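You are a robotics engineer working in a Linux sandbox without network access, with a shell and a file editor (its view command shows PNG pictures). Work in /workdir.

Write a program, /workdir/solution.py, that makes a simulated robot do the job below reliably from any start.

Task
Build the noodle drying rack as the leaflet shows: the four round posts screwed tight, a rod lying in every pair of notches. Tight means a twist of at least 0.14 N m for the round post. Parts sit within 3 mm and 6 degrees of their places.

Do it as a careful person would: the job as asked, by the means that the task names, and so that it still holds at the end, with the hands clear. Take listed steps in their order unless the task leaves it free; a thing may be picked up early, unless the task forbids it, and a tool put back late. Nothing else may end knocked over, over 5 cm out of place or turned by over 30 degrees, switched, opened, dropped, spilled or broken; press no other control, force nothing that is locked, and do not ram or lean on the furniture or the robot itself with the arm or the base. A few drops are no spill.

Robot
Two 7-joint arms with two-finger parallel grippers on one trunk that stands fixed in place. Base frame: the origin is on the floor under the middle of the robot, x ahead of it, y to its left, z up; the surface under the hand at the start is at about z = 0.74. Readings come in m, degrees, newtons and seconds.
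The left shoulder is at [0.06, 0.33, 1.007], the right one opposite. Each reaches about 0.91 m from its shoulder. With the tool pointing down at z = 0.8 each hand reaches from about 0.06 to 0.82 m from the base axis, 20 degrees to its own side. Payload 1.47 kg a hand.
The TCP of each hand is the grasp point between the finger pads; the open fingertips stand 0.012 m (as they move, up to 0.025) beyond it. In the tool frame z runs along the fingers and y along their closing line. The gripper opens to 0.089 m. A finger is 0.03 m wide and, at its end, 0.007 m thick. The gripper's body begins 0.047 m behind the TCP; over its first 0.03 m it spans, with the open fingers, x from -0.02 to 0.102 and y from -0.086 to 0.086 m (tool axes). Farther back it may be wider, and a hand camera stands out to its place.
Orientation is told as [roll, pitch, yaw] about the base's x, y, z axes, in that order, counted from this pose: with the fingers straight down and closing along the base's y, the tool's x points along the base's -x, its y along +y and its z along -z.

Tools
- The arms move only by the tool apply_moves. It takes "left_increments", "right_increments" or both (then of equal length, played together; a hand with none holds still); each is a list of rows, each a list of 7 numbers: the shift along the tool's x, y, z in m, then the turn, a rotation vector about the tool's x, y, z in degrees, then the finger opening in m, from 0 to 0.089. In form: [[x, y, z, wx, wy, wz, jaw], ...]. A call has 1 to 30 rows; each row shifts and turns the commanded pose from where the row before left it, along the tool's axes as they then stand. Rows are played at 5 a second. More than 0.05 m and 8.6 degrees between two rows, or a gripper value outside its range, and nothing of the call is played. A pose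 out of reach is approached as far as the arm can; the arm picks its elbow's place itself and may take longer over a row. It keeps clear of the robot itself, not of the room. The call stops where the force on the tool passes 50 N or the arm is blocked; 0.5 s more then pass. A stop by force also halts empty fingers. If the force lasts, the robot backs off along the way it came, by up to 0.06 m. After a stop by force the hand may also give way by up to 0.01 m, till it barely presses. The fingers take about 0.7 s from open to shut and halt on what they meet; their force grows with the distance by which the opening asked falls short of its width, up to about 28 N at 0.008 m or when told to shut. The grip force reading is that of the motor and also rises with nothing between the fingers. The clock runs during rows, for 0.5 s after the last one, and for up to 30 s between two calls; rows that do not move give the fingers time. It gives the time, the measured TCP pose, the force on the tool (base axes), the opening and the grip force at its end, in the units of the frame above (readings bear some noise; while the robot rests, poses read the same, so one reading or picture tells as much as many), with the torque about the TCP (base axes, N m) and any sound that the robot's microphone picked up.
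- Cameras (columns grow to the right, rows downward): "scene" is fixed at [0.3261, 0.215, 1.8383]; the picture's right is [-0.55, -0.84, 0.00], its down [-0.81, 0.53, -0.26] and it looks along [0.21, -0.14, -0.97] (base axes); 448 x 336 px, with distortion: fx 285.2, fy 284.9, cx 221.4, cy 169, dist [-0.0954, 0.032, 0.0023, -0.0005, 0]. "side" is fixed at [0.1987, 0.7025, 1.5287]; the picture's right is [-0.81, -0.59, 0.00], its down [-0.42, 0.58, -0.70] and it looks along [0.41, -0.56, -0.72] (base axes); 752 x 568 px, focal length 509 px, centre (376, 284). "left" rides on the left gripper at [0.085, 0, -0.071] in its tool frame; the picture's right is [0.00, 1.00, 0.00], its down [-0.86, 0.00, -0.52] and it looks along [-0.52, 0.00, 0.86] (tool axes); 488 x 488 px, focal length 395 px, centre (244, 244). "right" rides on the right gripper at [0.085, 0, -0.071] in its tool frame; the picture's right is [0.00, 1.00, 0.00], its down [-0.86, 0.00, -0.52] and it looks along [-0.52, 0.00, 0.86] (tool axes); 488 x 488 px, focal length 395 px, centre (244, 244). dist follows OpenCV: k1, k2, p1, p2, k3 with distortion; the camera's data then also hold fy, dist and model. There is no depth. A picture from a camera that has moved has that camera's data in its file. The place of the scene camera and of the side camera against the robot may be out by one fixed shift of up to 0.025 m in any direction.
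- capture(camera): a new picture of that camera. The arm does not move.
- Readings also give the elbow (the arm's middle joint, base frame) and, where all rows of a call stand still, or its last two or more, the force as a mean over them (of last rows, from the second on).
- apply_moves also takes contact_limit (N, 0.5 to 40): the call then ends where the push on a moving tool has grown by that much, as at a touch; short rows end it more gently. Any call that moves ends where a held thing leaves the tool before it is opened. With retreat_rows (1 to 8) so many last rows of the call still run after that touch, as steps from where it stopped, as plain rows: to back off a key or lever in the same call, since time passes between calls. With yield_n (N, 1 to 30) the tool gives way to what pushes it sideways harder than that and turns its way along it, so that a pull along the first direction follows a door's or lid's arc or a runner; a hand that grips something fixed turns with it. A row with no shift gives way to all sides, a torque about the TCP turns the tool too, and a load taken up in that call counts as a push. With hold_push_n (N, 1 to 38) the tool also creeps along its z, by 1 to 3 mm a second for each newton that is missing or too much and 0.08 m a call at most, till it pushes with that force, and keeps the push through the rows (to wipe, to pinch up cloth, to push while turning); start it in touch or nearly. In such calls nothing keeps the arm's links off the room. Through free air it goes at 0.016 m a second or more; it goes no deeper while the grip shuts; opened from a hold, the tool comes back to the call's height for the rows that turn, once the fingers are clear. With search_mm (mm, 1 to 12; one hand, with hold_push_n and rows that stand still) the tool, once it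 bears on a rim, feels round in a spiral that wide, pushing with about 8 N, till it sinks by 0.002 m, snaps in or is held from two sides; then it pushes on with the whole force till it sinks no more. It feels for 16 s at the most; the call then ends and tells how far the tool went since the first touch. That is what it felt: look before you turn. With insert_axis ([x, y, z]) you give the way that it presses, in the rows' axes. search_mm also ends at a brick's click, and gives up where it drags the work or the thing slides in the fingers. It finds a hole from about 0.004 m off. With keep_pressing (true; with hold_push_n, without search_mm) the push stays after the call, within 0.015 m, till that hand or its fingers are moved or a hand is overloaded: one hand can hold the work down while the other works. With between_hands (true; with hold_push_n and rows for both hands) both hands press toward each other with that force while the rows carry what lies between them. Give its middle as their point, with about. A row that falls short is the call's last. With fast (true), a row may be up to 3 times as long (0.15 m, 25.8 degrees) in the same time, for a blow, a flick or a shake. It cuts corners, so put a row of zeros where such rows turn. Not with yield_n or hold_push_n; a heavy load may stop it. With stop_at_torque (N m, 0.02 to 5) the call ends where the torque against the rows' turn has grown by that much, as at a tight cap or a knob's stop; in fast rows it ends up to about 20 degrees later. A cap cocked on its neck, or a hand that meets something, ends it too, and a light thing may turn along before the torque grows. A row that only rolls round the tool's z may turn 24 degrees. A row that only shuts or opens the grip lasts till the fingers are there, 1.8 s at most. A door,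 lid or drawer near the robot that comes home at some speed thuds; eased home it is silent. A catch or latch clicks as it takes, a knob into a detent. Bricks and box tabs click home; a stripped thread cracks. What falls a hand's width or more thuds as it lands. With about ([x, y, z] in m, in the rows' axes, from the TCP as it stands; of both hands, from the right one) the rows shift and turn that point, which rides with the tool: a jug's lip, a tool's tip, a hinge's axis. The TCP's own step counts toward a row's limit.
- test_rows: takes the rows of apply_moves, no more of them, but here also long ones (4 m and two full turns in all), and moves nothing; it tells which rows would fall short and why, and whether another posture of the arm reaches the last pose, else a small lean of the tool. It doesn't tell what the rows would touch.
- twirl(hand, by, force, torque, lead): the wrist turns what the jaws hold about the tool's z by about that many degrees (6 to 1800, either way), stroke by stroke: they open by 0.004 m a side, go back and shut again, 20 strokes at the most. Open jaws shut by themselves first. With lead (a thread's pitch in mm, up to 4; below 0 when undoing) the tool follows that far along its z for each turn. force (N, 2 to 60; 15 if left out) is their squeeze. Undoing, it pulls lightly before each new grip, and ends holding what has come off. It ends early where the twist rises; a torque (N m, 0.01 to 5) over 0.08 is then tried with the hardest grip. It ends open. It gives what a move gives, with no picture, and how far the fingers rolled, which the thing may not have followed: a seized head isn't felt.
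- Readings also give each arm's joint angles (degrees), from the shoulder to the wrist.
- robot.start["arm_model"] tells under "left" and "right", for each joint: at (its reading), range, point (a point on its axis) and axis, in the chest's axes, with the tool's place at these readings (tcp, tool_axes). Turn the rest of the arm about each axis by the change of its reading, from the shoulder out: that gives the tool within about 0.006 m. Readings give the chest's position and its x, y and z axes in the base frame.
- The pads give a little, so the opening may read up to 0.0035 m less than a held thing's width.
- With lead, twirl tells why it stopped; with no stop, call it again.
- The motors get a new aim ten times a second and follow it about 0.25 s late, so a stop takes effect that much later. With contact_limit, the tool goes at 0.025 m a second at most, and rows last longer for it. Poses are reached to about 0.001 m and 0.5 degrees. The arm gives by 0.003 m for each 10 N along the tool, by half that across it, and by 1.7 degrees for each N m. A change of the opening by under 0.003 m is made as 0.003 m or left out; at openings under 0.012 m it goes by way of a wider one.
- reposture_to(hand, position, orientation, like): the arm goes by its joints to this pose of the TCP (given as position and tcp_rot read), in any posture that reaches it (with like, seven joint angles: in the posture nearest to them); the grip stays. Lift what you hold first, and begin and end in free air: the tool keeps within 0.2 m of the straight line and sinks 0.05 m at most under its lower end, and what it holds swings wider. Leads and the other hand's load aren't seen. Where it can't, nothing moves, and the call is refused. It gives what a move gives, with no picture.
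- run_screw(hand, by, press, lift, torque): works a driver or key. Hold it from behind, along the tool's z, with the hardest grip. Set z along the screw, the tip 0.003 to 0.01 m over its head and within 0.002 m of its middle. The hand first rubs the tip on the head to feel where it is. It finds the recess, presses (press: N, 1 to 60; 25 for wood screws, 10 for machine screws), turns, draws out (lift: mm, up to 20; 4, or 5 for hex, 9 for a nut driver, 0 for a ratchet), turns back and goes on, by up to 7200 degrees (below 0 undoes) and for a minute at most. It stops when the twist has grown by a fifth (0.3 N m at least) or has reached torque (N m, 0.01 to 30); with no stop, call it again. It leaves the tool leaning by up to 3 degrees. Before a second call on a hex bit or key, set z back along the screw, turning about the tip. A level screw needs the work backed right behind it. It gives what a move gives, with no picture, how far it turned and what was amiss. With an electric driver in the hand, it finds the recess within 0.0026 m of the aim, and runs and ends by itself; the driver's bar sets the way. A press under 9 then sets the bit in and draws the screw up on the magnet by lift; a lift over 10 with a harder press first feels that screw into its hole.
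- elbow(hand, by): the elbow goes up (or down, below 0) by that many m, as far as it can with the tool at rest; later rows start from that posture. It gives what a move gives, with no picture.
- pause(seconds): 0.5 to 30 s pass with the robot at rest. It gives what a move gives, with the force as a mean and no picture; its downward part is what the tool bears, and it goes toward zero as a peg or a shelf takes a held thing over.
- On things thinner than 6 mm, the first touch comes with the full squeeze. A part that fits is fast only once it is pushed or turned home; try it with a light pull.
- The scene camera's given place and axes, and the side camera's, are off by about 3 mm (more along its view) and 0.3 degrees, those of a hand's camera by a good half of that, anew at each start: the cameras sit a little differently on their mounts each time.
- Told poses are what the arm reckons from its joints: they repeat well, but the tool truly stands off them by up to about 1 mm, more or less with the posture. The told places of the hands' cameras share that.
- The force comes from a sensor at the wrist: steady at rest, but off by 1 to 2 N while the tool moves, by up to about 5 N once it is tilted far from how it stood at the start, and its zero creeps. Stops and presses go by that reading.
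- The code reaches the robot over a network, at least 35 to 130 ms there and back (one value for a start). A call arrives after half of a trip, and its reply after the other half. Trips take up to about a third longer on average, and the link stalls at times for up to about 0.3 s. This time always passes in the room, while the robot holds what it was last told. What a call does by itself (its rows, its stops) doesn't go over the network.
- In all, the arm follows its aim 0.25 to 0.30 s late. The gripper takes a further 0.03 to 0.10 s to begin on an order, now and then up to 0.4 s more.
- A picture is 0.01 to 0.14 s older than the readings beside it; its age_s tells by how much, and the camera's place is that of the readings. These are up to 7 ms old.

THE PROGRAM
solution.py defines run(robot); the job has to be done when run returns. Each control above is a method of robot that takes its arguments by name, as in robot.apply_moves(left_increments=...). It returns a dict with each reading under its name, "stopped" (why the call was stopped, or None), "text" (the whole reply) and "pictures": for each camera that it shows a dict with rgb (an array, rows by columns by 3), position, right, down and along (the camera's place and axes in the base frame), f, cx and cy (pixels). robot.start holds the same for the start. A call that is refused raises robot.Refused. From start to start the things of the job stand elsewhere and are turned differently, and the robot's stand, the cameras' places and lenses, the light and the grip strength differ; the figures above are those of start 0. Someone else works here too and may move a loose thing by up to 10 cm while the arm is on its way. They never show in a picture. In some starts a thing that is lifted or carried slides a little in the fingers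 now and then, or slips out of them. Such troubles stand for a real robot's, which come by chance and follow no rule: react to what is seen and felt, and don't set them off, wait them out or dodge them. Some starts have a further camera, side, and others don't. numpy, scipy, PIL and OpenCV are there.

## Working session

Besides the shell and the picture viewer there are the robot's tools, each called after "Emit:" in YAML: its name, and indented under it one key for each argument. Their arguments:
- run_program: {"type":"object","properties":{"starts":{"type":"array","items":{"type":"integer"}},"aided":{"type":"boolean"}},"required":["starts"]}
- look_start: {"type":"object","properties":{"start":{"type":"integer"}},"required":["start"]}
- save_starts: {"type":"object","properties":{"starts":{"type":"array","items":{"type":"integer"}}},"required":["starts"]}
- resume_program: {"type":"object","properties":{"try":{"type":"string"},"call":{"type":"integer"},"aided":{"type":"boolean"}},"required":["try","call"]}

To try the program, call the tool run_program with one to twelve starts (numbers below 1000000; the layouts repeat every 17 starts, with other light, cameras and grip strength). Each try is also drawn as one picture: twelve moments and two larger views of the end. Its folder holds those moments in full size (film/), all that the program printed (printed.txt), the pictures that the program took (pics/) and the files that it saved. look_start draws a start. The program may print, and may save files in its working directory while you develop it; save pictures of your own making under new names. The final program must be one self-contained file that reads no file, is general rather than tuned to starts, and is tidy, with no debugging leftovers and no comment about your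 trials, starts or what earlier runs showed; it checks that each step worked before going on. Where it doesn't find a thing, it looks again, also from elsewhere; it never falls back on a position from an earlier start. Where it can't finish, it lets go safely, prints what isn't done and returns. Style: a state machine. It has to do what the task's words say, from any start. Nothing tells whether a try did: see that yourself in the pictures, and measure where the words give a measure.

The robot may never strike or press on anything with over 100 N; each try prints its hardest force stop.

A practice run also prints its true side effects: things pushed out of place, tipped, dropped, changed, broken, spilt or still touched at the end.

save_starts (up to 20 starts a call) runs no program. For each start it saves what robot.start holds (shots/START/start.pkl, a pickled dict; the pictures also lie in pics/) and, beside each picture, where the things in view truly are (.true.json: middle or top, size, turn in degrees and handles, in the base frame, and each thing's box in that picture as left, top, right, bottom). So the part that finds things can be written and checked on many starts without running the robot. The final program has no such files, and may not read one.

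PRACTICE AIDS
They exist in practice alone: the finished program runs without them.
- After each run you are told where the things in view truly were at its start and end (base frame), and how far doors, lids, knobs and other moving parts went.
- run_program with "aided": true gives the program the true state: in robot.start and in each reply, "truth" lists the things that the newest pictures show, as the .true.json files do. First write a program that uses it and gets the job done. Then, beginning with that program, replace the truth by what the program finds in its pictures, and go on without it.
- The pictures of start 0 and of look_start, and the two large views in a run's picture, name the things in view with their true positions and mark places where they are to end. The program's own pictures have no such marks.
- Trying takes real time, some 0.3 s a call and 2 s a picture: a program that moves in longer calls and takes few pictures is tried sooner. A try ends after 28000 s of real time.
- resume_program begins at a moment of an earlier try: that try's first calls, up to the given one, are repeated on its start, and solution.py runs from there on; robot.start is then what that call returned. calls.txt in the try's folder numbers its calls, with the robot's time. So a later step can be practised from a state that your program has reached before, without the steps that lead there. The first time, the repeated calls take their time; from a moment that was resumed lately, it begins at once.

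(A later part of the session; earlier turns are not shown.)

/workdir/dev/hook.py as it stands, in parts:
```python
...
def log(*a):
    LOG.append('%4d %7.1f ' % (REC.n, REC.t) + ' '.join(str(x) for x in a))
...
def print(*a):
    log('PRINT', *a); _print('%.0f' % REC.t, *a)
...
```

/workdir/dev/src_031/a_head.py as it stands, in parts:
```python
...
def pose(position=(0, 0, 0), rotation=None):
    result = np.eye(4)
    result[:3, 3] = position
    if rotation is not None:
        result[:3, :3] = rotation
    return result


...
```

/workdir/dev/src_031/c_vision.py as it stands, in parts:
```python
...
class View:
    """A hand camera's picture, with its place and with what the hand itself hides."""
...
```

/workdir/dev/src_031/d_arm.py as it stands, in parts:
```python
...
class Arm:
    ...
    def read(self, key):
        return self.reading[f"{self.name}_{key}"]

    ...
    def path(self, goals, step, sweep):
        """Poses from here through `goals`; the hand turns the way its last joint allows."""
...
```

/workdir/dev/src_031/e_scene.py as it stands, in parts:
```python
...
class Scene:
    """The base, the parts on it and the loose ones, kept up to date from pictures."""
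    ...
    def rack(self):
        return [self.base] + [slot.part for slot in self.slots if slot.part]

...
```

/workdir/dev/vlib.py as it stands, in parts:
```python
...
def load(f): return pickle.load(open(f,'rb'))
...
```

```bash
cd /workdir && dev/lg 037_start148 500 572 150 | cut -c1-160; python3 - <<'EOF'
import pickle,glob,numpy as np,re
for d in sorted(glob.glob('runs/037_*'))+sorted(glob.glob('runs/025_*')):
    first,calls=pickle.load(open(d+'/calls.pkl','rb'))
    g=[r['right_grip_force'] for n,k,r in calls if n=='apply_moves' and 'right_increments' in k and k['right_increments'][-1][6]==0 and r['right_width']>0.015]
    tw=re.findall(r'twist ([\d.]+)',open(d+'/log.txt').read())
    print(d,'grip %.1f'%np.median(g),tw)
EOF
```

```text
 500 1089.7 r 1 p [0.4364 0.0973 0.9713] [0.1 -0.1 -155.3] F [1.2 0.4 0.4] T [-0.05 0.2 -0.03] w 0.0374 j [34 18 28] 
 501 1091.2 r 4 p [0.4365 0.0972 0.9713] [0.1 -0.1 -155.2] F [1.3 0.5 0.6] T [-0.07 0.21 -0.02] w 0.0374 j [34 18 28] 
 502 1092.2 r 1 p [0.4365 0.0972 0.9714] [0.1 -0.1 -155.3] F [1.3 0.2 0.5] T [-0.02 0.21 -0.05] w 0.0215 j [34 18 28] 
 503 1093.7 r 4 p [0.4362 0.0976 0.9714] [0.2 -0.1 -158.2] F [3.3 0.1 0.5] T [-0.12 0.15 0.05] w 0.0215 j [34 17 31] 
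 504 1096.0 r 4 p [0.4364 0.0974 0.9715] [0.0 0.1 -161.1] F [2.1 0.6 0.6] T [-0.08 0.22 0.07] w 0.0215 j [34 17 34] 
 505 1097.5 r 4 p [0.4365 0.0974 0.9716] [0.0 0.0 -164.1] F [1.9 0.3 0.7] T [-0.05 0.21 0.11] w 0.0215 j [35 17 37] 
 506 1098.9 r 4 p [0.4363 0.0977 0.9718] [0.2 0.0 -167.3] F [1.6 0.0 0.6] T [-0.04 0.18 0.12] w 0.0215 j [35 16 40] 
 507 1100.4 r 4 p [0.4362 0.0972 0.9719] [-0.2 0.0 -170.5] F [1.6 -0.2 0.8] T [-0.13 0.27 0.09] w 0.0218 j [35 16 43] 
 508 1101.8 r 4 p [0.436 0.0972 0.9722] [-0.1 0.0 -173.6] F [0.5 -0.2 0.6] T [-0.05 0.2 0.1] w 0.0218 j [36 15 46] 
 509 1104.1 r 4 p [0.4358 0.0975 0.9724] [0.0 0.0 -176.5] F [1.1 -0.1 0.4] T [-0.03 0.19 0.06] w 0.0218 j [36 15 49] 
 510 1105.6 r 4 p [0.4354 0.0975 0.9721] [0.1 0.1 -179.1] F [-0.2 -0.5 2.6] T [-0.03 0.19 0.07] w 0.0218 j [36 15 51] 
 511 1107.0 r 4 p [0.4359 0.0971 0.9721] [0.0 -0.1 177.3] F [0.4 -0.7 0.8] T [-0.11 0.14 -0.02] w 0.0218 j [37 14 55] 
 512 1108.5 r 4 p [0.4365 0.0977 0.9718] [0.2 -0.1 174.8] F [0.1 -1.0 0.7] T [-0.05 0.26 0.04] w 0.0215 j [37 14 57] 
 513 1109.9 r 4 p [0.4366 0.0971 0.9718] [-0.1 -0.1 171.5] F [1.3 -0.5 0.5] T [-0.13 0.14 0.02] w 0.0215 j [37 14 60] 
 514 1111.4 r 4 p [0.4362 0.0972 0.9716] [0.1 0.0 168.9] F [0.9 -0.1 0.5] T [-0.06 0.18 0.08] w 0.0211 j [38 13 63] 
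 515 1112.8 r 4 p [0.4363 0.0975 0.9714] [0.1 0.0 165.7] F [1.6 -0.4 0.6] T [-0.09 0.16 0.14] w 0.0215 j [38 13 66] 
 516 1114.3 r 4 p [0.4361 0.0974 0.9714] [0.1 0.0 162.8] F [0.5 0.1 0.4] T [-0.07 0.17 0.14] w 0.0215 j [38 12 69] 
 517 1115.8 r 4 p [0.436 0.0977 0.9715] [0.1 0.0 159.6] F [-0.8 -0.3 0.8] T [-0.11 0.32 0.09] w 0.0215 j [39 12 72] 
 518 1117.2 r 4 p [0.4362 0.0977 0.9716] [0.2 0.0 156.7] F [-1.1 -0.9 0.7] T [-0.1 0.21 0.08] w 0.0218 j [39 12 75] 
 519 1118.3 r 1 p [0.4363 0.0975 0.9718] [-0.2 0.2 156.2] F [1.2 0.6 0.6] T [-0.08 0.19 -0.01] w 0.0366 j [39 12 75] 
 520 1119.8 r 4 p [0.4364 0.0975 0.9719] [-0.2 0.2 162.3] F [1.4 0.1 0.3] T [-0.01 0.21 -0.02] w 0.0366 j [38 12 69] 
 520 1119.8 twist 0.160
 521 1124.6 r 21 p [0.4365 0.0976 0.9721] [0.0 0.3 -35.3] F [1.4 0.2 0.5] T [-0.04 0.22 -0.03] w 0.0366 j [ 20 34 -88] 
 522 1126.2 r 1 p [0.4363 0.0976 0.9721] [0.0 0.3 -35.4] F [1.0 0.0 0.6] T [-0.02 0.21 -0.02] w 0.0215 j [ 20 34 -88] 
 523 1127.4 r 24 p [0.4364 0.0971 0.9721] [-0.1 0.3 -43.9] F [1.0 -0.1 0.9] T [-0.05 0.27 -0.1] w 0.0211 j [ 21 33 -80] st TORQUE 3
 524 1128.4 r 1 p [0.4363 0.0972 0.972] [-0.2 0.3 -43.7] F [1.1 0.4 0.5] T [-0.06 0.18 -0.02] w 0.0374 j [ 21 33 -80] 
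 524 1128.4 FINAL_TWIST right step 5 round post at [0.125 0.085 0.111]
 525 1129.3 r 1 p [0.4364 0.0971 0.9721] [-0.2 0.3 -43.2] F [1.1 0.3 0.8] T [-0.06 0.18 -0.02] w 0.0374 j [ 21 33 -80] 
 526 1130.7 r 4 p [0.4359 0.0975 0.9718] [-0.2 -0.2 -43.2] F [1.0 0.3 0.4] T [-0.05 0.16 -0.01] w 0.0374 j [ 22 33 -80] 
 527 1131.8 r 1 p [0.4358 0.0974 0.9716] [0.2 -0.2 -43.2] F [1.1 0.2 0.6] T [-0.05 0.22 -0.02] w 0.0211 j [ 22 33 -80] 
 528 1133.3 r 4 p [0.436 0.0978 0.9718] [-0.1 -0.2 -46.0] F [-0.5 -0.6 0.7] T [-0.12 0.3 0.13] w 0.0215 j [ 22 32 -77] 
 529 1134.8 r 4 p [0.4361 0.0977 0.9719] [-0.1 -0.2 -49.0] F [0.9 -0.2 0.5] T [-0.07 0.21 0.14] w 0.0215 j [ 22 32 -74] 
 530 1136.2 r 4 p [0.4361 0.0973 0.9719] [-0.1 0.1 -52.2] F [-1.0 0.5 1.0] T [-0.01 0.28 0.09] w 0.0218 j [ 22 32 -71] 
 531 1137.7 r 4 p [0.4362 0.0968 0.9719] [-0.2 0.0 -55.1] F [1.1 -0.3 0.6] T [-0.1 0.2 0.09] w 0.0218 j [ 23 31 -69] 
 532 1139.3 r 4 p [0.4363 0.097 0.9721] [0.0 0.1 -58.4] F [-0.1 0.5 0.5] T [-0.05 0.25 0.08] w 0.0218 j [ 23 31 -66] 
 533 1140.8 r 4 p [0.4362 0.097 0.9722] [-0.1 0.1 -61.4] F [0.7 0.3 0.7] T [-0.03 0.26 0.07] w 0.0218 j [ 24 30 -63] 
 534 1142.2 r 4 p [0.4362 0.0972 0.9721] [0.1 0.2 -64.4] F [0.6 -0.2 0.5] T [-0.05 0.3 0.06] w 0.0218 j [ 24 30 -60] 
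 535 1143.7 r 4 p [0.4361 0.0979 0.972] [-0.2 0.1 -67.5] F [0.8 -0.5 0.6] T [-0.06 0.21 0.02] w 0.0215 j [ 24 30 -57] 
 536 1146.0 r 4 p [0.436 0.0977 0.9719] [0.0 0.2 -70.4] F [1.5 0.2 0.6] T [-0.08 0.25 0.03] w 0.0215 j [ 24 29 -54] 
 537 1147.4 r 4 p [0.4362 0.0976 0.9723] [-0.2 0.2 -73.2] F [2.6 0.5 -1.4] T [-0.06 0.3 0.09] w 0.0211 j [ 25 29 -51] 
 538 1148.9 r 4 p [0.4362 0.0979 0.9725] [0.1 0.2 -76.3] F [1.7 0.0 0.3] T [-0.08 0.31 0.11] w 0.0215 j [ 25 28 -48] 
 539 1150.3 r 4 p [0.4364 0.0975 0.9727] [0.0 0.0 -79.4] F [1.7 0.5 0.2] T [-0.08 0.28 0.12] w 0.0215 j [ 26 28 -45] 
 540 1151.9 r 4 p [0.4366 0.0976 0.9728] [-0.1 0.0 -82.3] F [1.8 0.5 0.2] T [-0.01 0.29 0.12] w 0.0215 j [ 26 27 -42] 
 541 1154.2 r 4 p [0.4364 0.0974 0.9726] [0.2 0.2 -85.6] F [1.2 0.4 0.7] T [-0.07 0.3 0.06] w 0.0218 j [ 26 27 -39] 
 542 1155.6 r 4 p [0.4363 0.0975 0.9724] [0.1 0.2 -88.4] F [1.5 0.7 0.6] T [-0.07 0.3 0.09] w 0.0218 j [ 26 27 -37] 
 543 1157.1 r 4 p [0.4362 0.0974 0.9722] [0.2 0.1 -91.6] F [1.3 0.5 0.6] T [-0.04 0.22 0.06] w 0.0218 j [ 27 26 -34] 
 544 1158.1 r 1 p [0.4363 0.0974 0.9722] [0.2 0.1 -91.6] F [1.2 0.2 0.8] T [-0.02 0.19 -0.01] w 0.0366 j [ 27 26 -34] 
 545 1160.6 r 9 p [0.4365 0.0973 0.9718] [0.1 -0.3 -49.6] F [1.3 0.1 0.5] T [-0.02 0.22 -0.01] w 0.0366 j [ 22 32 -74] 
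 545 1160.6 twist 0.150
 546 1161.8 r 3 p [0.4364 0.0976 0.9723] [-0.3 -0.2 -35.4] F [1.4 0.0 0.5] T [0.01 0.21 -0.02] w 0.0366 j [ 21 34 -87] 
 547 1163.5 r 1 p [0.4356 0.0977 0.9722] [-0.2 -0.3 -35.5] F [-0.7 -1.0 1.1] T [-0.16 0.31 -0.05] w 0.0218 j [ 21 34 -87] 
 548 1164.7 r 24 p [0.4366 0.0974 0.9721] [-0.1 -0.1 -47.0] F [0.8 -0.1 0.5] T [-0.05 0.22 -0.08] w 0.0215 j [ 22 32 -76] st TORQUE 3
 549 1165.7 r 1 p [0.4366 0.0974 0.972] [-0.1 -0.1 -47.0] F [1.3 0.3 0.7] T [-0.04 0.2 -0.01] w 0.0374 j [ 22 32 -76] 
 549 1165.7 FINAL_TWIST right step 5 round post at [0.125 0.085 0.111]
 550 1166.6 r 1 p [0.4366 0.0973 0.9722] [0.0 -0.1 -43.0] F [1.2 0.2 0.4] T [-0.01 0.18 -0.02] w 0.0374 j [ 22 33 -80] 
 551 1168.0 r 4 p [0.4365 0.0974 0.9723] [0.0 -0.1 -43.0] F [1.2 0.1 0.5] T [0.0 0.19 -0.02] w 0.0374 j [ 22 33 -80] 
 552 1169.3 r 1 p [0.4364 0.0974 0.9722] [-0.1 -0.1 -43.5] F [1.3 -0.1 0.5] T [-0.02 0.25 0.0] w 0.0211 j [ 22 33 -80] 
 553 1170.8 r 4 p [0.4362 0.0974 0.9722] [-0.1 -0.1 -45.8] F [0.9 0.1 0.6] T [-0.06 0.25 0.11] w 0.0211 j [ 22 32 -78] 
 554 1172.2 r 4 p [0.4362 0.0973 0.9722] [-0.2 -0.1 -49.1] F [1.3 0.2 0.5] T [-0.06 0.24 0.15] w 0.0215 j [ 22 32 -74] 
 555 1173.7 r 4 p [0.4359 0.0971 0.9721] [0.2 -0.1 -52.2] F [1.1 0.2 0.5] T [-0.09 0.22 0.11] w 0.0215 j [ 22 32 -71] 
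 556 1175.2 r 4 p [0.4358 0.0973 0.9721] [0.0 0.1 -55.6] F [1.4 0.3 0.6] T [-0.02 0.28 0.09] w 0.0218 j [ 23 31 -68] 
 557 1176.7 r 4 p [0.4358 0.0974 0.9721] [-0.1 0.2 -58.1] F [-0.4 0.5 0.5] T [-0.04 0.29 0.11] w 0.0218 j [ 23 31 -66] 
 558 1178.1 r 4 p [0.4362 0.0969 0.9722] [0.0 0.3 -61.5] F [-1.0 0.2 0.6] T [-0.11 0.35 0.08] w 0.0218 j [ 23 30 -63] 
 559 1179.6 r 4 p [0.4364 0.0973 0.9723] [-0.1 -0.2 -64.5] F [-1.5 -0.5 1.0] T [-0.07 0.29 0.08] w 0.0218 j [ 24 30 -60] 
 560 1181.1 r 4 p [0.4363 0.0972 0.9723] [0.0 -0.1 -67.3] F [0.3 0.1 0.5] T [-0.08 0.25 0.04] w 0.0215 j [ 24 30 -57] 
 561 1182.7 r 4 p [0.4359 0.0974 0.972] [0.0 -0.1 -70.3] F [-1.1 -0.4 2.1] T [-0.06 0.18 -0.01] w 0.0215 j [ 25 29 -54] 
 562 1184.2 r 4 p [0.4359 0.0979 0.972] [-0.1 -0.2 -73.5] F [-1.3 -0.7 1.3] T [-0.08 0.19 0.06] w 0.0211 j [ 25 29 -51] 
 563 1185.6 r 4 p [0.436 0.0978 0.972] [0.0 -0.1 -76.5] F [-1.0 -0.5 0.9] T [-0.14 0.29 0.11] w 0.0211 j [ 25 28 -48] 
 564 1187.1 r 4 p [0.436 0.0978 0.9721] [0.0 0.0 -79.3] F [-1.1 -0.8 1.2] T [-0.15 0.3 0.14] w 0.0215 j [ 26 28 -45] 
 565 1188.6 r 4 p [0.4363 0.0972 0.9726] [-0.1 0.1 -82.3] F [-1.2 0.1 0.9] T [-0.04 0.27 0.13] w 0.0215 j [ 26 27 -43] 
 566 1190.0 r 4 p [0.436 0.0973 0.9724] [0.0 0.1 -85.4] F [-0.2 -0.1 2.6] T [-0.05 0.19 0.11] w 0.0218 j [ 26 27 -40] 
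 567 1191.5 r 4 p [0.4358 0.0977 0.9721] [-0.1 0.1 -88.2] F [-1.3 -0.4 1.3] T [-0.07 0.24 0.13] w 0.0218 j [ 27 27 -37] 
 568 1193.0 r 4 p [0.4359 0.0972 0.9721] [-0.2 0.1 -91.2] F [-1.4 -0.1 2.6] T [-0.06 0.3 0.12] w 0.0218 j [ 27 26 -34] 
 569 1194.0 r 1 p [0.437 0.0973 0.9716] [0.2 0.4 -91.7] F [1.1 0.5 0.5] T [-0.07 0.17 -0.03] w 0.0366 j [ 27 26 -34] 
 570 1196.5 r 9 p [0.4366 0.0976 0.9717] [0.1 0.1 -49.7] F [1.2 0.5 0.7] T [-0.07 0.2 0.0] w 0.0366 j [ 22 32 -74] 
 570 1196.5 twist 0.150
 571 1197.8 r 3 p [0.4366 0.0976 0.9717] [0.1 0.1 -49.7] F [1.3 0.3 0.5] T [-0.04 0.22 -0.01] w 0.0366 j [ 22 32 -74] 
 572 1199.2 r 4 p [0.4363 0.0973 1.0018] [0.1 0.1 -49.7] F [1.2 0.5 0.6] T [-0.06 0.2 -0.01] w 0.0366 j [ 22 32 -74] 
runs/037_start140 grip 27.9 ['0.220', '0.221', '0.239', '0.209']
runs/037_start147 grip 27.8 ['0.211', '0.280', '0.220', '0.210']
runs/037_start148 grip 21.0 ['0.171', '0.180', '0.160', '0.150', '0.150', '0.170']
runs/037_start149 grip 24.9 ['0.220', '0.231', '0.240', '0.240']
runs/037_start150 grip 22.8 ['0.232', '0.210', '0.190', '0.230']
runs/037_start151 grip 27.9 ['0.182', '0.260', '0.200', '0.200']
runs/037_start152 grip 27.9 ['0.209', '0.202', '0.220', '0.210']
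runs/037_start3052 grip 20.9 ['0.237', '0.193', '0.199', '0.210']
runs/037_start3060 grip 27.9 ['0.201', '0.210', '0.200', '0.220']
runs/037_start3071 grip 27.9 ['0.230', '0.210', '0.212', '0.220']
runs/037_start3074 grip 27.8 ['0.246', '0.200', '0.220', '0.210']
runs/037_start3095 grip 27.9 ['0.063', '0.236', '0.223', '0.260', '0.220']
runs/025_start119 grip 27.9 ['0.249', '0.210', '0.220', '0.230']
runs/025_start120 grip 27.9 ['0.188', '0.205', '0.230', '0.220']
runs/025_start121 grip 27.9 ['0.211', '0.192', '0.200', '0.240']
runs/025_start122 grip 27.9 ['0.212', '0.220', '0.200']
runs/025_start123 grip 27.9 ['0.219', '0.232', '0.230', '0.210']
runs/025_start124 grip 27.9 ['0.210', '0.230', '0.210', '0.190']
runs/025_start126 grip 27.8 ['0.239', '0.201', '0.220', '0.180']
runs/025_start128 grip 25.9 ['0.140', '0.192', '0.204', '0.211', '0.230']
runs/025_start131 grip 27.9 ['0.212', '0.230', '0.250', '0.241']
runs/025_start132 grip 28.0 ['0.200', '0.230', '0.250', '0.190']
runs/025_start133 grip 27.9 ['0.031', '0.133', '0.207', '0.220', '0.221', '0.220']
runs/025_start134 grip 27.9 ['0.180', '0.200', '0.200', '0.210']
```

```bash
cd /workdir && grep -n "INSPECT\|ADJUST" runs/037_start3074/log.txt | cut -c1-110; dev/lg 037_start3074 735 793 150 | grep -v " [lr] [0-9]* p " | cut -c1-160
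```

```text
266: 154   343.2 INSPECT right step 2, square post at [-0.125, 0.085, 0.0] on the base
364: 195   415.4 INSPECT right step 3, rail at [-0.125, 0.0, 0.095] on the base
510: 288   586.9 INSPECT left step 4, rod at [0.0, 0.051, 0.117] on the base
916: 595  1307.0 INSPECT right step 5, round post at [-0.125, 0.085, 0.111] on the base
945: 607  1324.9     plan left [0.6222 0.0319 0.883 ] cost 1.1 lean [-0. -0.] [-0. -0.] grip [0.    0.    0.01
961: 617  1341.5 ADJUST left step 4, rod at [0.0, -0.051, 0.117] on the base
970: 622  1347.0 INSPECT left step 4, rod at [0.0, -0.051, 0.117] on the base
1078: 663  1433.9 INSPECT right step 6, rail at [-0.125, 0.0, 0.206] on the base
1103: 673  1442.7     plan right [0.5888 0.0269 0.883 ] cost 1.0 lean [-0. -0.] [-0. -0.] grip [0.    0.    0.
1118: 682  1457.7 ADJUST right step 4, rod at [0.0, -0.017, 0.117] on the base
1127: 687  1463.3 INSPECT right step 4, rod at [0.0, -0.017, 0.117] on the base
1284: 783  1647.8 INSPECT left step 7, rod at [0.0, 0.051, 0.228] on the base
 735 1551.0 fit base 18 views 1 score 0.69 581 at [0.5873 0.0238 0.994 ] d [ 0. -0.2 0.4] [0. 0. 0.]
 735 1551.0 SEAT left step 7 rod at [0.0 -0.017 0.228]
 740 1564.0 CHECK left step 7 rod at [0.0 -0.017 0.228]
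 741 1564.0 fit rod 1 views 1 score 0.77 148 at [0.5873 0.0238 0.994 ] d [-0.3 -0.1 0.1] [ 0.1 0. -0.5]
 741 1564.0 CHOOSE left step 7 rod at [0.0 -0.017 0.228]
 742 1564.0 APPROACH left step 7 rod at [0.0 0.017 0.228]
 742 1564.0 plan left [0.6379 0.4435 0.7626] cost 3.7 lean [ 0. -0.] [-0.0028 0.0246] grip [0. 0. 0.014] CARRY
 744 1567.9 fit base 19 views 1 score 0.68 3116 at [0.5705 0.0219 0.753 ] d [-0.2 -0.8 0.2] [ 0. 0. -0.2]
 746 1572.0 fit rod 1 views 1 score 0.82 226 at [0.6379 0.4435 0.7626] d [-0.5 -0.2 -0.6] [-0. 0.1 0. ]
 748 1573.9 fit rod 1 views 1 score 0.89 152 at [0.6374 0.4433 0.762 ] d [0.3 1. 0. ] [-0. 0.1 0.1]
 748 1573.9 GRASP left step 7 rod at [0.0 0.017 0.228]
 750 1578.6 fit rod 1 views 1 score 0.94 78 at [0.6373 0.4442 0.7621] d [-0. 0.1 0.3] [ 0. -0.1 0. ]
 752 1581.0 CARRY left step 7 rod at [0.0 0.017 0.228]
 755 1590.7 fit base 19 views 1 score 0.70 738 at [0.5533 0.0193 0.994 ] d [0.3 0.8 0.4] [0. 0. 0.1]
 755 1590.7 SEAT left step 7 rod at [0.0 0.017 0.228]
 760 1604.4 CHECK left step 7 rod at [0.0 0.017 0.228]
 761 1604.4 fit rod 1 views 1 score 0.81 151 at [0.5533 0.0193 0.994 ] d [-0.5 -0.6 -0. ] [0. 0. 0.1]
 761 1604.4 CHOOSE left step 7 rod at [0.0 0.017 0.228]
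 762 1604.4 APPROACH left step 7 rod at [0.0 0.051 0.228]
 762 1604.4 plan left [0.6362 0.4755 0.7624] cost 3.8 lean [-0. 0.] [ 0.0066 -0.0602] grip [0. 0. 0.014] CARRY
 764 1608.2 fit base 20 views 1 score 0.64 3191 at [0.5703 0.0211 0.753 ] d [ 0.1 0.9 -0.2] [ 0. 0. -0.]
 766 1613.6 reposture left [0.5745 0.4709 0.9896] [0.1 28.0 -172.8] [-0.8 -5.4 -15.2 129.8 6.4 27.8 -14.1] 
 767 1613.6 fit rod 1 views 1 score 0.81 227 at [0.6362 0.4755 0.7624] d [-0.3 0.7 -0.2] [-0. 0. 0.]
 769 1615.5 fit rod 1 views 1 score 0.88 152 at [0.6359 0.4762 0.7623] d [0.4 0.1 0.1] [-0. 0.1 -0. ]
 769 1615.5 GRASP left step 7 rod at [0.0 0.051 0.228]
 771 1620.1 fit rod 1 views 1 score 0.94 78 at [0.6359 0.4763 0.7624] d [-0. 0.1 0.2] [ 0. -0.1 0. ]
 773 1622.5 CARRY left step 7 rod at [0.0 0.051 0.228]
 776 1632.5 fit base 20 views 1 score 0.70 686 at [0.5196 0.0167 0.994 ] d [ 0.1 -0.7 -0.1] [ 0. 0. -0.]
 776 1632.5 SEAT left step 7 rod at [0.0 0.051 0.228]
 782 1647.8 CHECK left step 7 rod at [0.0 0.051 0.228]
 783 1647.8 fit rod 1 views 1 score 0.76 147 at [0.5196 0.0167 0.994 ] d [-0.8 -0.8 -0.1] [ 0. 0. -0.]
 783 1647.8 CHOOSE left step 7 rod at [0.0 0.051 0.228]
 783 1647.8 INSPECT left step 7 rod at [0.0 0.051 0.228]
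 791 1657.6 fit base 21 views 4 score 0.56 10160 at [0.5704 0.022 0.753 ] d [-0.3 -0.3 0.9] [ 0. 0. -0.]
 791 1657.6 fit rod 1 views 4 score 0.67 715 at [0.5193 0.0164 0.994 ] d [-0.7 -1.4 0.5] [-0.1 -0. -0.2]
 791 1657.6 fit rod 1 views 4 score 0.67 715 at [0.5186 0.015 0.9945] d [-0. -0. 0.] [0. 0. 0.]
 791 1657.6 fit rod 1 views 4 score 0.62 732 at [0.5531 0.0199 0.994 ] d [-0.6 -1.6 0.4] [-0.3 -0. -0. ]
 791 1657.6 fit rod 1 views 4 score 0.62 734 at [0.5526 0.0184 0.9944] d [-0. -0. -0.] [0. 0. 0.]
 791 1657.6 fit rod 1 views 4 score 0.60 734 at [0.5526 0.0183 0.9944] d [ 0.2 -0.3 0.8] [ 0.6 0.1 -0.1]
 791 1657.6 fit rod 1 views 4 score 0.62 733 at [0.5526 0.0183 0.9944] d [ 0. -0. 0.] [ 0. 0. -0.]
 791 1657.6 fit rod 1 views 4 score 0.56 674 at [0.587 0.0235 0.994 ] d [ 0. -1. 1.1] [ 0.7 0.1 -0.4]
 791 1657.6 fit rod 1 views 4 score 0.56 673 at [0.587 0.0225 0.9951] d [ 0. -0. 0.] [0. 0. 0.]
 791 1657.6 fit rod 1 views 4 score 0.59 684 at [0.587 0.0225 0.9951] d [0.1 0.9 2. ] [-0.5 -0.1 0.1]
 791 1657.6 fit rod 1 views 4 score 0.60 684 at [0.587 0.0234 0.9972] d [-0. 0.1 0.1] [-0.1 -0. 0. ]
 791 1657.6 fit rod 1 views 4 score 0.59 635 at [0.6208 0.027 0.994 ] d [ 0.5 -1.2 0.8] [ 1. 0.1 -0. ]
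 791 1657.6 fit rod 1 views 4 score 0.59 635 at [0.6212 0.0258 0.9948] d [ 0. -0.1 -0. ] [0. 0. 0.]
 791 1657.6 fit rod 1 views 4 score 0.59 634 at [0.6213 0.0257 0.9948] d [ 0. -0.2 0.1] [0.3 0. 0. ]
 791 1657.6 fit rod 1 views 4 score 0.59 634 at [0.6213 0.0257 0.9948] d [ 0. -0.2 0.1] [0.3 0. 0. ]
 791 1657.6 CHOOSE left step 7 rod at [0.0 0.051 0.228]
 791 1657.6 FINISH left step 7 rod at [0.0 0.051 0.228]
 793 1666.8 reposture left [0.3623 0.4703 1.111] [5.4 14.0 -159.4] [-24.7 -38.8 -3.5 131.0 5.0 74.6 -8.6] 
 793 1666.8 PRINT the rack is built
```

```bash
cd /workdir && python3 - <<'EOF'
import pickle,glob,numpy as np,os
for d in sorted(glob.glob('runs/0[1-3]*')):
    if not os.path.exists(d+'/calls.pkl'): continue
    pr=open(d+'/printed.txt').read()
    if 'the rack is built' not in pr: continue
    first,calls=pickle.load(open(d+'/calls.pkl','rb'))
    T=[r.get('truth') for n,k,r in calls[-15:] if isinstance(r,dict) and r.get('truth')]
    print(d[5:],len(T),end='; ')
    if T: last=T[-1]
print(); print(last[:3])
EOF
cat dev/r2.py; cat dev/replay.py
```

```text
019_start104 0; 019_start105 0; 019_start106 0; 019_start109 0; 019_start113 0; 022_start114 0; 022_start117 0; 022_start125 0; 022_start127 0; 022_start129 0; 023_start7 15; 024_start12 15; 024_start8 15; 025_start119 0; 025_start120 0; 025_start121 0; 025_start123 0; 025_start124 0; 025_start126 0; 025_start128 0; 025_start131 0; 025_start132 0; 025_start133 0; 025_start134 0; 026_start6 15; 026_start9 15; 027_start10 15; 027_start13 15; 027_start2 15; 027_start3 15; 027_start6 15; 027_start9 15; 031_start135 15; 031_start136 15; 037_start140 0; 037_start147 0; 037_start148 0; 037_start149 0; 037_start150 0; 037_start151 0; 037_start152 0; 037_start3052 0; 037_start3060 0; 037_start3071 0; 037_start3074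 0; 037_start3095 0; 
[{'name': 'noodle rack base', 'centre': [0.444, 0.044, 0.753], 'size': [0.3, 0.22, 0.026], 'yaw': -85.0, 'tilt': 0, 'foot_top_z': [0.74, 0.766]}, {'name': 'square post', 'centre': [0.517, 0.176, 0.82], 'size': [0.022, 0.022, 0.137], 'yaw': -88.0, 'tilt': 0, 'foot_top_z': [0.752, 0.889]}, {'name': 'square post', 'centre': [0.348, 0.161, 0.82], 'size': [0.022, 0.022, 0.137], 'yaw': 2.0, 'tilt': 0, 'foot_top_z': [0.752, 0.889]}]
"""r2.py run upto -> pickles every take_stock call (scene before, views) into dev/ts_<run>_<call>.pkl"""
import sys; sys.path.insert(0,'/workdir/dev')
import replay,pickle,numpy as np,io,contextlib,cv2
run,upto=sys.argv[1],int(sys.argv[2])
m,robot=replay.load('/workdir/runs/'+run,upto=upto)
P=lambda p:(p.shape.name,p.pose) if p else None
vi=m.View.__init__
def init(s,picture,in_hand,camera,mount,balance):
    vi(s,picture,in_hand,camera,mount,balance); s.src=({**picture,'rgb':cv2.imencode('.png',picture['rgb'])[1]},in_hand[0].pose,in_hand[0].opening,camera,mount,balance)
m.View.__init__=init
fi=m.fingers
def fingers(tool,opening):
    p=fi(tool,opening); p.opening=opening; return p
m.fingers=fingers
import re
lines=open(f'/workdir/runs/{run}/log.txt').read().split('\n')
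drops=[int(l.split()[0]) for l in lines if 'PRINT DROP' in l]
class R:
    def random(s):
        nxt=[d for d in drops if d>robot.i]
        if not nxt: return 1.0
        between=[l for l in lines if l[:4].strip().isdigit() and robot.i<int(l.split()[0])<nxt[0] and re.search(r' (SEAT|SURVEY|CHOOSE|RECOVER) ',l)]
        return 1.0 if between else 0.0
    def integers(s,lo,hi):
        d=[d for d in drops if d>robot.i][0]
        return sum(len(next(iter(k.values()))) for n,k,r in robot.calls[robot.i:d-1])
if hasattr(m,'RNG'): m.RNG=R()
ts=m.Scene.take_stock
def take(sc,views):
    d=dict(base=sc.base.pose,loose=[P(p) for p in sc.loose],slots=[(P(s.part),s.tight) for s in sc.slots],holders=sc.holders,ground=sc.ground and sc.ground.__dict__,views=[v.src for v in views])
    pickle.dump(d,open(f'/workdir/dev/ts_{run}_{robot.i}.pkl','wb'))
    if robot.i>=upto: raise KeyboardInterrupt
    ts(sc,views)
m.Scene.take_stock=take
with contextlib.redirect_stdout(io.StringIO()): m.run(robot,dump=False)
"""Replays a recorded try offline: replay.load(folder, code) -> module, robot"""
import pickle, cv2, numpy as np, types, sys, os
class Refused(Exception): pass
def unpack(r):
    if isinstance(r, str): return r
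    out = dict(r)
    out['pictures'] = {c: {**{k: v for k, v in p.items() if k != 'png'}, 'rgb': cv2.imdecode(p['png'], 1)} for c, p in r['pictures'].items()}
    return out
class Fake:
    Refused = Refused
    def __init__(s, folder, upto=None):
        first, s.calls = pickle.load(open(folder + '/calls.pkl', 'rb'))
        s.start = unpack(first); s.i = 0; s.upto = upto or len(s.calls)
    def __getattr__(s, name):
        def call(**kw):
            if s.i >= s.upto: raise KeyboardInterrupt
            n, k, r = s.calls[s.i]
            if n != name:
                print('DIVERGED at', s.i, n, name); raise KeyboardInterrupt
            s.i += 1
            if isinstance(r, str): raise Refused(r)
            return unpack(r)
        return call
def module(path):
    m = types.ModuleType('sol'); sys.modules['sol'] = m
    exec(compile(open(path).read(), path, 'exec'), m.__dict__)
    return m
def load(folder, code=None, upto=None):
    return module(code or folder + '/solution.py'), Fake(folder, upto)
```

```bash
cd /workdir && ls runs/037_start3074 runs/037_start3074/film; tail -3 runs/037_start3074/printed.txt; ls runs/037_start3074/pics | tail -5; head -c 600 dev/cases.txt; grep -l "994" dev/*.txt dev/*.py 2>/dev/null
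```

```text
runs/037_start3074:
calls.pkl
calls.txt
film
film.png
log.txt
pics
printed.txt
solution.py

runs/037_start3074/film:
00_0s.png
01_38s.png
02_93s.png
03_177s.png
04_252s.png
05_401s.png
06_552s.png
07_844s.png
08_992s.png
09_1167s.png
10_1439s.png
11_1667s.png
1667 the rack is built
sim 1667s real 1291s cpu 86s calls 793 surveys 1 halts 0 shifts 2 twists [0.25, 0.2, 0.22, 0.21]
847_left.png
849_left.json
849_left.png
851_left.json
851_left.png
022_start114_52 022_start116_51 022_start125_52 022_start129_51 024_start12_134 024_start12_217 024_start12_348 024_start12_446 024_start12_590 024_start12_855 024_start3_174 024_start3_241 024_start3_367 024_start3_473 024_start3_611 024_start3_848 026_start0_219 026_start0_323 026_start0_433 026_start5_116 026_start5_498 026_start5_665
```

```bash
cd /workdir && cat > dev/truths.txt <<'EOF'
031_start135|555 -65 170|664 -171 693 -3 446 40 417 -128|678 -86 873 432 -43 873 679 -86 984 432 -45 984|564 -14 994 559 -48 994 553 -82 994 548 -115 994 564 -15 883 558 -48 883 553 -81 883
031_start136|444 44 -85|517 176 348 161 540 -73 371 -88|457 -81 984 434 169 984 433 168 873 457 -81 873|395 40 994 429 43 994 463 47 994 496 49 994 395 38 883 429 42 883 496 48 883
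037_start140|447 73 -1|573 156 571 -14 323 159 321 -10|572 72 873 321 75 873 571 72 984 322 76 984|448 126 994 448 91 994 447 57 994 447 23 994 447 124 883 447 91 883 447 57 883
037_start3071|558 25 -87|636 154 467 145 650 -96 481 -105|552 149 873 566 -102 873 552 149 984 566 -101 984|508 21 994 542 24 994 576 26 994 609 27 994 509 21 883 542 24 883 577 25 883
037_start3095|621 -27 169|759 33 728 -133 514 80 482 -87|498 -3 873 743 -49 984 743 -49 873 498 -3 984|630 24 994 624 -9 994 617 -42 994 611 -75 994 630 25 883 624 -9 883 618 -42 883
037_start3060|443 46 -85|516 178 347 163 539 -71 370 -86|432 171 873 456 -79 873 432 170 984 455 -79 984|393 41 994 426 45 994 460 48 994 494 50 994 393 42 883 427 44 883 494 52 883
037_start3074|571 24 -84|642 157 473 139 669 -92 500 -110|558 147 873 585 -102 873 557 147 984 584 -102 984|520 16 994 553 19 994 588 24 994 622 27 994 521 17 883 555 21 883 588 24 883
037_start3052|623 -19 -10|761 42 732 -125 515 86 486 -81|500 2 873 501 2 984 747 -41 984 748 -40 873|633 31 994 628 -3 994 621 -35 994 616 -69 994 632 30 883 626 -3 883 622 -36 883
037_start147|557 25 -87|635 155 465 145 649 -95 480 -105|551 150 873 566 -100 873 550 150 984 564 -100 984|507 22 994 540 24 994 573 26 994 609 29 994 508 23 883 541 24 883 575 28 883
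037_start148|536 -17 -83|606 117 635 -132 437 97 467 -152|522 106 873 552 -142 873 522 106 984 551 -142 984|485 -25 994 519 -20 994 553 -16 994 587 -12 994 487 -23 883 520 -19 883 553 -15 883
037_start149|519 71 -91|605 195 436 197 602 -55 432 -53|522 196 873 518 -54 873 522 195 984 518 -54 984|469 72 994 503 71 994 537 71 994 570 71 994 469 72 883 502 71 883 537 72 883
037_start150|566 26 -86|641 157 472 144 660 -92 491 -105|557 150 873 576 -99 873 555 151 984 576 -99 984|515 20 994 549 23 994 583 26 994 617 29 994 515 22 883 549 23 883 583 28 883
037_start151|539 -22 -83|607 112 639 -136 439 91 471 -157|524 102 873 556 -147 873 524 102 984 556 -147 984|489 -27 994 523 -23 994 557 -19 994 591 -15 994 489 -31 883 522 -25 883 556 -20 883
037_start152|615 -31 172|750 36 727 -133 502 70 479 -99|491 -14 873 739 -47 873 739 -49 984 491 -14 984|622 19 994 616 -15 994 612 -47 994 608 -81 994 622 19 883 618 -15 883 613 -48 883
EOF
cat > dev/r6.py <<'EOF'
"""r6.py run -> dev/in_<run>.pkl: every inspect call (scene before, views), by replay"""
import sys; sys.path.insert(0,'/workdir/dev')
import replay,pickle,numpy as np,io,contextlib,cv2
run=sys.argv[1]
m,robot=replay.load('/workdir/runs/'+run)
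P=lambda p:(p.shape.name,p.pose.copy()) if p else None
vi=m.View.__init__
def init(s,picture,in_hand,camera,mount,balance):
    vi(s,picture,in_hand,camera,mount,balance); s.src=(picture,in_hand[0].pose,in_hand[0].opening,camera,mount,balance)
m.View.__init__=init
fi=m.fingers
def fingers(tool,opening):
    p=fi(tool,opening); p.opening=opening; return p
m.fingers=fingers
OUT=[]
rr=m.Scene.refit_rack
def refit(sc,views,*a):
    if len(views)==4 and len(sc.rack())>=11:
        OUT.append(dict(call=robot.i,base=sc.base.pose.copy(),loose=[P(p) for p in sc.loose],slots=[(P(s.part),s.tight) for s in sc.slots],holders=sc.holders,ground=sc.ground.__dict__ if not OUT else None,
          views=[({**v.src[0],'rgb':cv2.imencode('.png',v.src[0]['rgb'])[1]},*v.src[1:]) for v in views]))
    return rr(sc,views,*a)
m.Scene.refit_rack=refit
buf=io.StringIO()
with contextlib.redirect_stdout(buf): m.run(robot,dump=False)
pickle.dump(OUT,open(f'/workdir/dev/in_{run}.pkl','wb')); print(run,len(OUT),robot.i,len(robot.calls),'DIVERGED' in buf.getvalue())
EOF
(cut -d'|' -f1 dev/truths.txt | OMP_NUM_THREADS=1 OPENBLAS_NUM_THREADS=1 xargs -P2 -n1 python3 dev/r6.py) > /tmp/r6.txt 2>&1 &
sleep 570; cat /tmp/r6.txt
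```

```text
031_start136 7 938 938 False
037_start140 8 873 873 False
031_start135 6 837 837 False
037_start3071 9 996 996 False
037_start3095 8 904 904 False
037_start3060 5 743 743 False
```

```bash
cd /workdir && dev/lg 037_start3052 808 850 200 | cut -c1-190 | grep -v "fit rail"
```

```text
 808 1576.2 APPROACH right step 6 rail at [0.125 0.0 0.206]
 808 1576.2 plan right [ 0.5983 -0.2997 0.7591] cost 12.7 lean [30.0011 -0.4152] [ 5.141 29.5387] grip [0.0232 0. 0.0495] CARRY
 809 1579.4 r 11 p [0.5539 -0.2984 0.8507] [0.6 30.1 -179.6] F [-1.0 1.1 -0.4] T [-0.16 -0.15 -0.06] w 0.0351 j [-16 13 41] 
 810 1579.4 GRASP right step 6 rail at [0.125 0.0 0.206]
 811 1584.4 r 20 p [0.554 -0.2997 0.779] [0.5 30.1 -179.6] F [-0.6 1.0 -0.5] T [-0.16 -0.11 -0.06] w 0.0351 j [ -7 1 113] cl4.0 
 813 1585.7 r 1 p [0.5536 -0.2997 0.7792] [0.5 30.1 -179.6] F [-0.6 1.1 0.1] T [-0.14 -0.1 -0.03] w 0.0221 j [ -7 1 113] 
 814 1587.0 r 3 p [0.5532 -0.3002 0.8144] [0.5 30.1 -179.7] F [-1.0 0.6 -0.4] T [-0.11 -0.08 -0.03] w 0.0221 j [ 31 -40 108] 
 814 1587.0 CARRY right step 6 rail at [0.125 0.0 0.206]
 815 1591.3 r 18 p [0.5725 -0.2706 1.1077] [1.4 27.2 -169.7] F [-0.7 0.6 -1.2] T [-0.12 -0.11 -0.04] w 0.0221 j [ 53 -80 148] 
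 816 1593.0 r 17 p [0.6126 -0.1999 1.107] [0.8 23.4 -147.7] F [-0.5 1.0 -1.1] T [-0.15 -0.07 -0.04] w 0.0221 j [ 20 -61 147] 
 816 1593.0 PRINT stopped while trying to bring it over its place and look at both: the arm fell short
 816 1593.0 RECOVER right step 6 rail at [0.125 0.0 0.206]
 817 1594.0 r 2 p [0.6126 -0.1992 1.1067] [0.8 23.4 -147.8] F [-0.7 0.9 -1.2] T [-0.15 -0.1 -0.05] w 0.0221 j [ 20 -61 147] 
 818 1594.8 r 3 p [0.6124 -0.1993 1.1077] [0.8 23.5 -147.7] F [-0.8 0.8 -1.0] T [-0.13 -0.09 -0.04] w 0.0221 j [ 20 -61 147] 
 818 1594.8 CARRY right step 6 rail at [0.125 0.0 0.206]
 819 1595.7 r 13 p [0.6124 -0.1994 1.1075] [0.8 23.5 -147.3] F [-0.5 0.6 -1.0] T [-0.11 -0.06 -0.03] w 0.0221 j [ 20 -61 146] 
 819 1595.7 PRINT stopped while trying to bring it over its place and look at both: the arm fell short
 819 1595.7 RECOVER right step 6 rail at [0.125 0.0 0.206]
 820 1596.6 r 2 p [0.6124 -0.1994 1.1075] [0.8 23.5 -147.2] F [-0.5 0.7 -0.9] T [-0.12 -0.06 -0.03] w 0.0221 j [ 20 -61 146] 
 821 1597.4 r 3 p [0.6119 -0.1992 1.1086] [0.8 23.6 -147.2] F [-0.7 0.9 -1.0] T [-0.15 -0.09 -0.05] w 0.0221 j [ 20 -61 146] 
 821 1597.4 CARRY right step 6 rail at [0.125 0.0 0.206]
 822 1598.3 r 13 p [0.6121 -0.1982 1.1082] [0.9 23.6 -147.2] F [-0.9 0.8 -1.6] T [-0.12 -0.15 -0.05] w 0.0221 j [ 20 -62 146] 
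 822 1598.3 PRINT stopped while trying to bring it over its place and look at both: the arm fell short
 822 1598.3 RECOVER right step 6 rail at [0.125 0.0 0.206]
 823 1599.2 r 2 p [0.6121 -0.1983 1.1082] [0.8 23.6 -147.2] F [-0.8 0.9 -1.5] T [-0.14 -0.13 -0.05] w 0.0221 j [ 20 -62 146] 
 824 1600.0 r 3 p [0.6118 -0.1983 1.1089] [0.9 23.6 -147.2] F [-1.1 0.8 -1.4] T [-0.12 -0.16 -0.05] w 0.0221 j [ 20 -62 146] 
 824 1600.0 SET_ASIDE right step 6 rail at [0.125 0.0 0.206]
 825 1600.0 PUT_DOWN right step 6 rail at [0.125 0.0 0.206]
 826 1606.5 r 27 p [0.5845 -0.4157 0.8144] [0.3 30.3 -159.5] F [-1.1 1.1 -1.4] T [-0.16 -0.17 -0.08] w 0.0221 j [ 8 -41 74] 
 827 1608.7 r 8 p [0.5822 -0.4146 0.7856] [-0.1 29.9 -159.7] F [-0.9 1.0 -1.1] T [-0.16 -0.12 -0.07] w 0.0221 j [ 6 -38 68] cl4.0 
 828 1611.3 r 10 p [0.583 -0.4153 0.7793] [-0.1 30.1 -159.7] F [-0.4 1.0 -0.8] T [-0.11 -0.15 -0.05] w 0.0221 j [ 5 -37 67] cl3.0 TOUCH 10
 829 1612.7 r 3 p [0.583 -0.4154 0.7793] [-0.1 30.1 -159.7] F [-0.3 1.0 -0.5] T [-0.14 -0.05 -0.05] w 0.0343 j [ 5 -37 67] 
 830 1614.1 r 4 p [0.568 -0.4204 0.8048] [-0.1 30.1 -159.7] F [-0.6 1.1 -0.7] T [-0.16 -0.11 -0.07] w 0.0343 j [ 6 -40 69] 
 831 1615.5 r 4 p [0.5683 -0.4206 0.85] [-0.1 30.1 -159.7] F [-0.9 0.6 -1.1] T [-0.08 -0.18 -0.05] w 0.0343 j [ 10 -44 80] 
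 832 1617.5 r 7 p [0.5525 -0.4728 1.0876] [0.0 28.2 172.0] F [-0.6 0.4 -0.8] T [-0.11 -0.11 -0.02] w 0.0889 j [ 31 -76 141] 
 834 1619.2 r 5 p [0.5522 -0.3206 1.0872] [0.2 28.1 -179.6] F [-1.0 0.6 -0.7] T [-0.11 -0.16 -0.02] w 0.0889 j [ 60 -84 153] 
 835 1619.2 CHOOSE right step 6 rail at [0.125 0.0 0.206]
 836 1621.5 r 7 p [0.3618 -0.4712 1.1106] [-5.3 14.0 159.4] F [-1.2 0.9 -0.6] T [-0.16 -0.16 -0.02] w 0.0889 j [ 74 -126 144] 
 837 1628.1 reposture right [0.3618 -0.4711 1.1107] [-5.1 14.0 159.6] [-18.6 -39.3 -7.6 131.1 1.4 74.4 -5.5] 
 838 1628.9 r 1 p [0.3617 -0.4714 1.1107] [-5.6 14.1 158.9] F [-0.7 0.5 -0.1] T [-0.1 -0.09 0.0] w 0.0889 j [-19 -8 -5] 
 839 1628.9 APPROACH right step 6 rail at [0.125 0.0 0.206]
 839 1628.9 plan right [ 0.5754 -0.3457 0.759 ] cost 12.5 lean [30.0031 0.3365] [ 5.1501 29.591 ] grip [ 0.0232 -0. 0.0495] CARRY
 840 1631.5 r 10 p [0.5309 -0.3464 0.8498] [0.2 29.8 -178.5] F [-1.1 0.8 -0.8] T [-0.14 -0.19 -0.03] w 0.0348 j [ 5 -1 -31] 
 841 1631.5 GRASP right step 6 rail at [0.125 0.0 0.206]
 842 1636.3 r 19 p [0.5302 -0.3471 0.7788] [0.5 30.3 -178.3] F [-0.5 0.8 -0.7] T [-0.13 -0.1 -0.03] w 0.0348 j [-40 49 -56] cl4.0 
 844 1637.6 r 1 p [0.5306 -0.3471 0.7792] [0.5 30.3 -178.3] F [-0.7 1.3 -0.9] T [-0.15 -0.15 -0.04] w 0.0221 j [-40 49 -56] 
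 845 1638.8 r 3 p [0.5304 -0.3467 0.8134] [0.7 30.2 -178.1] F [-0.7 0.7 -1.2] T [-0.12 -0.1 -0.03] w 0.0221 j [-30 39 -60] 
 845 1638.8 CARRY right step 6 rail at [0.125 0.0 0.206]
 846 1642.9 r 17 p [0.5499 -0.3134 1.0815] [1.7 27.7 -168.8] F [-0.9 0.5 -1.4] T [-0.11 -0.14 -0.02] w 0.0221 j [ 8 -6 -10] 
 847 1646.8 r 16 p [0.7055 -0.0482 1.0821] [-0.1 30.4 -100.2] F [-0.1 1.2 -1.6] T [-0.14 -0.01 0.0] w 0.0221 j [ 13 5 -66] 
 848 1646.8 fit base 15 views 1 score 0.55 503 at [ 0.747 -0.0412 0.972 ] d [ 0.4 0.7 -0.5] [0. 0. 0.]
 848 1646.8 SEAT right step 6 rail at [0.125 0.0 0.206]
 849 1652.3 r 23 p [0.7391 -0.0834 1.0333] [0.4 30.2 -100.0] F [-0.7 1.0 -1.3] T [-0.13 -0.1 -0.04] w 0.0221 j [ 9 5 -71] cl8.0 
 850 1656.7 r 19 p [0.7394 -0.0835 1.0035] [0.7 30.4 -99.8] F [-1.1 0.9 4.6] T [-0.14 0.04 0.01] w 0.0221 j [ 9 5 -74] cl8.0 
```

```bash
cd /workdir; cat /tmp/r6.txt; ls dev/in_*.pkl; ps aux | grep r6 | head; wc -l src/*.py; diff -r src dev/src_031 && echo same
```

```text
031_start136 7 938 938 False
037_start140 8 873 873 False
031_start135 6 837 837 False
037_start3071 9 996 996 False
037_start3095 8 904 904 False
037_start3060 5 743 743 False
dev/in_031_start135.pkl
dev/in_031_start136.pkl
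dev/in_037_start140.pkl
dev/in_037_start3060.pkl
dev/in_037_start3071.pkl
dev/in_037_start3095.pkl
agent    29710  0.0  0.0   3528  2364 ?        S    07:39   0:00 xargs -P2 -n1 python3 dev/r6.py
agent    29769  0.0  0.0   4320  2672 ?        S    07:49   0:00 grep r6
   108 src/a_head.py
   214 src/b_parts.py
   152 src/c2_search.py
   200 src/c_vision.py
   193 src/d_arm.py
   385 src/e_scene.py
   422 src/f_plan.py
   576 src/g_states.py
  2250 total
same
```

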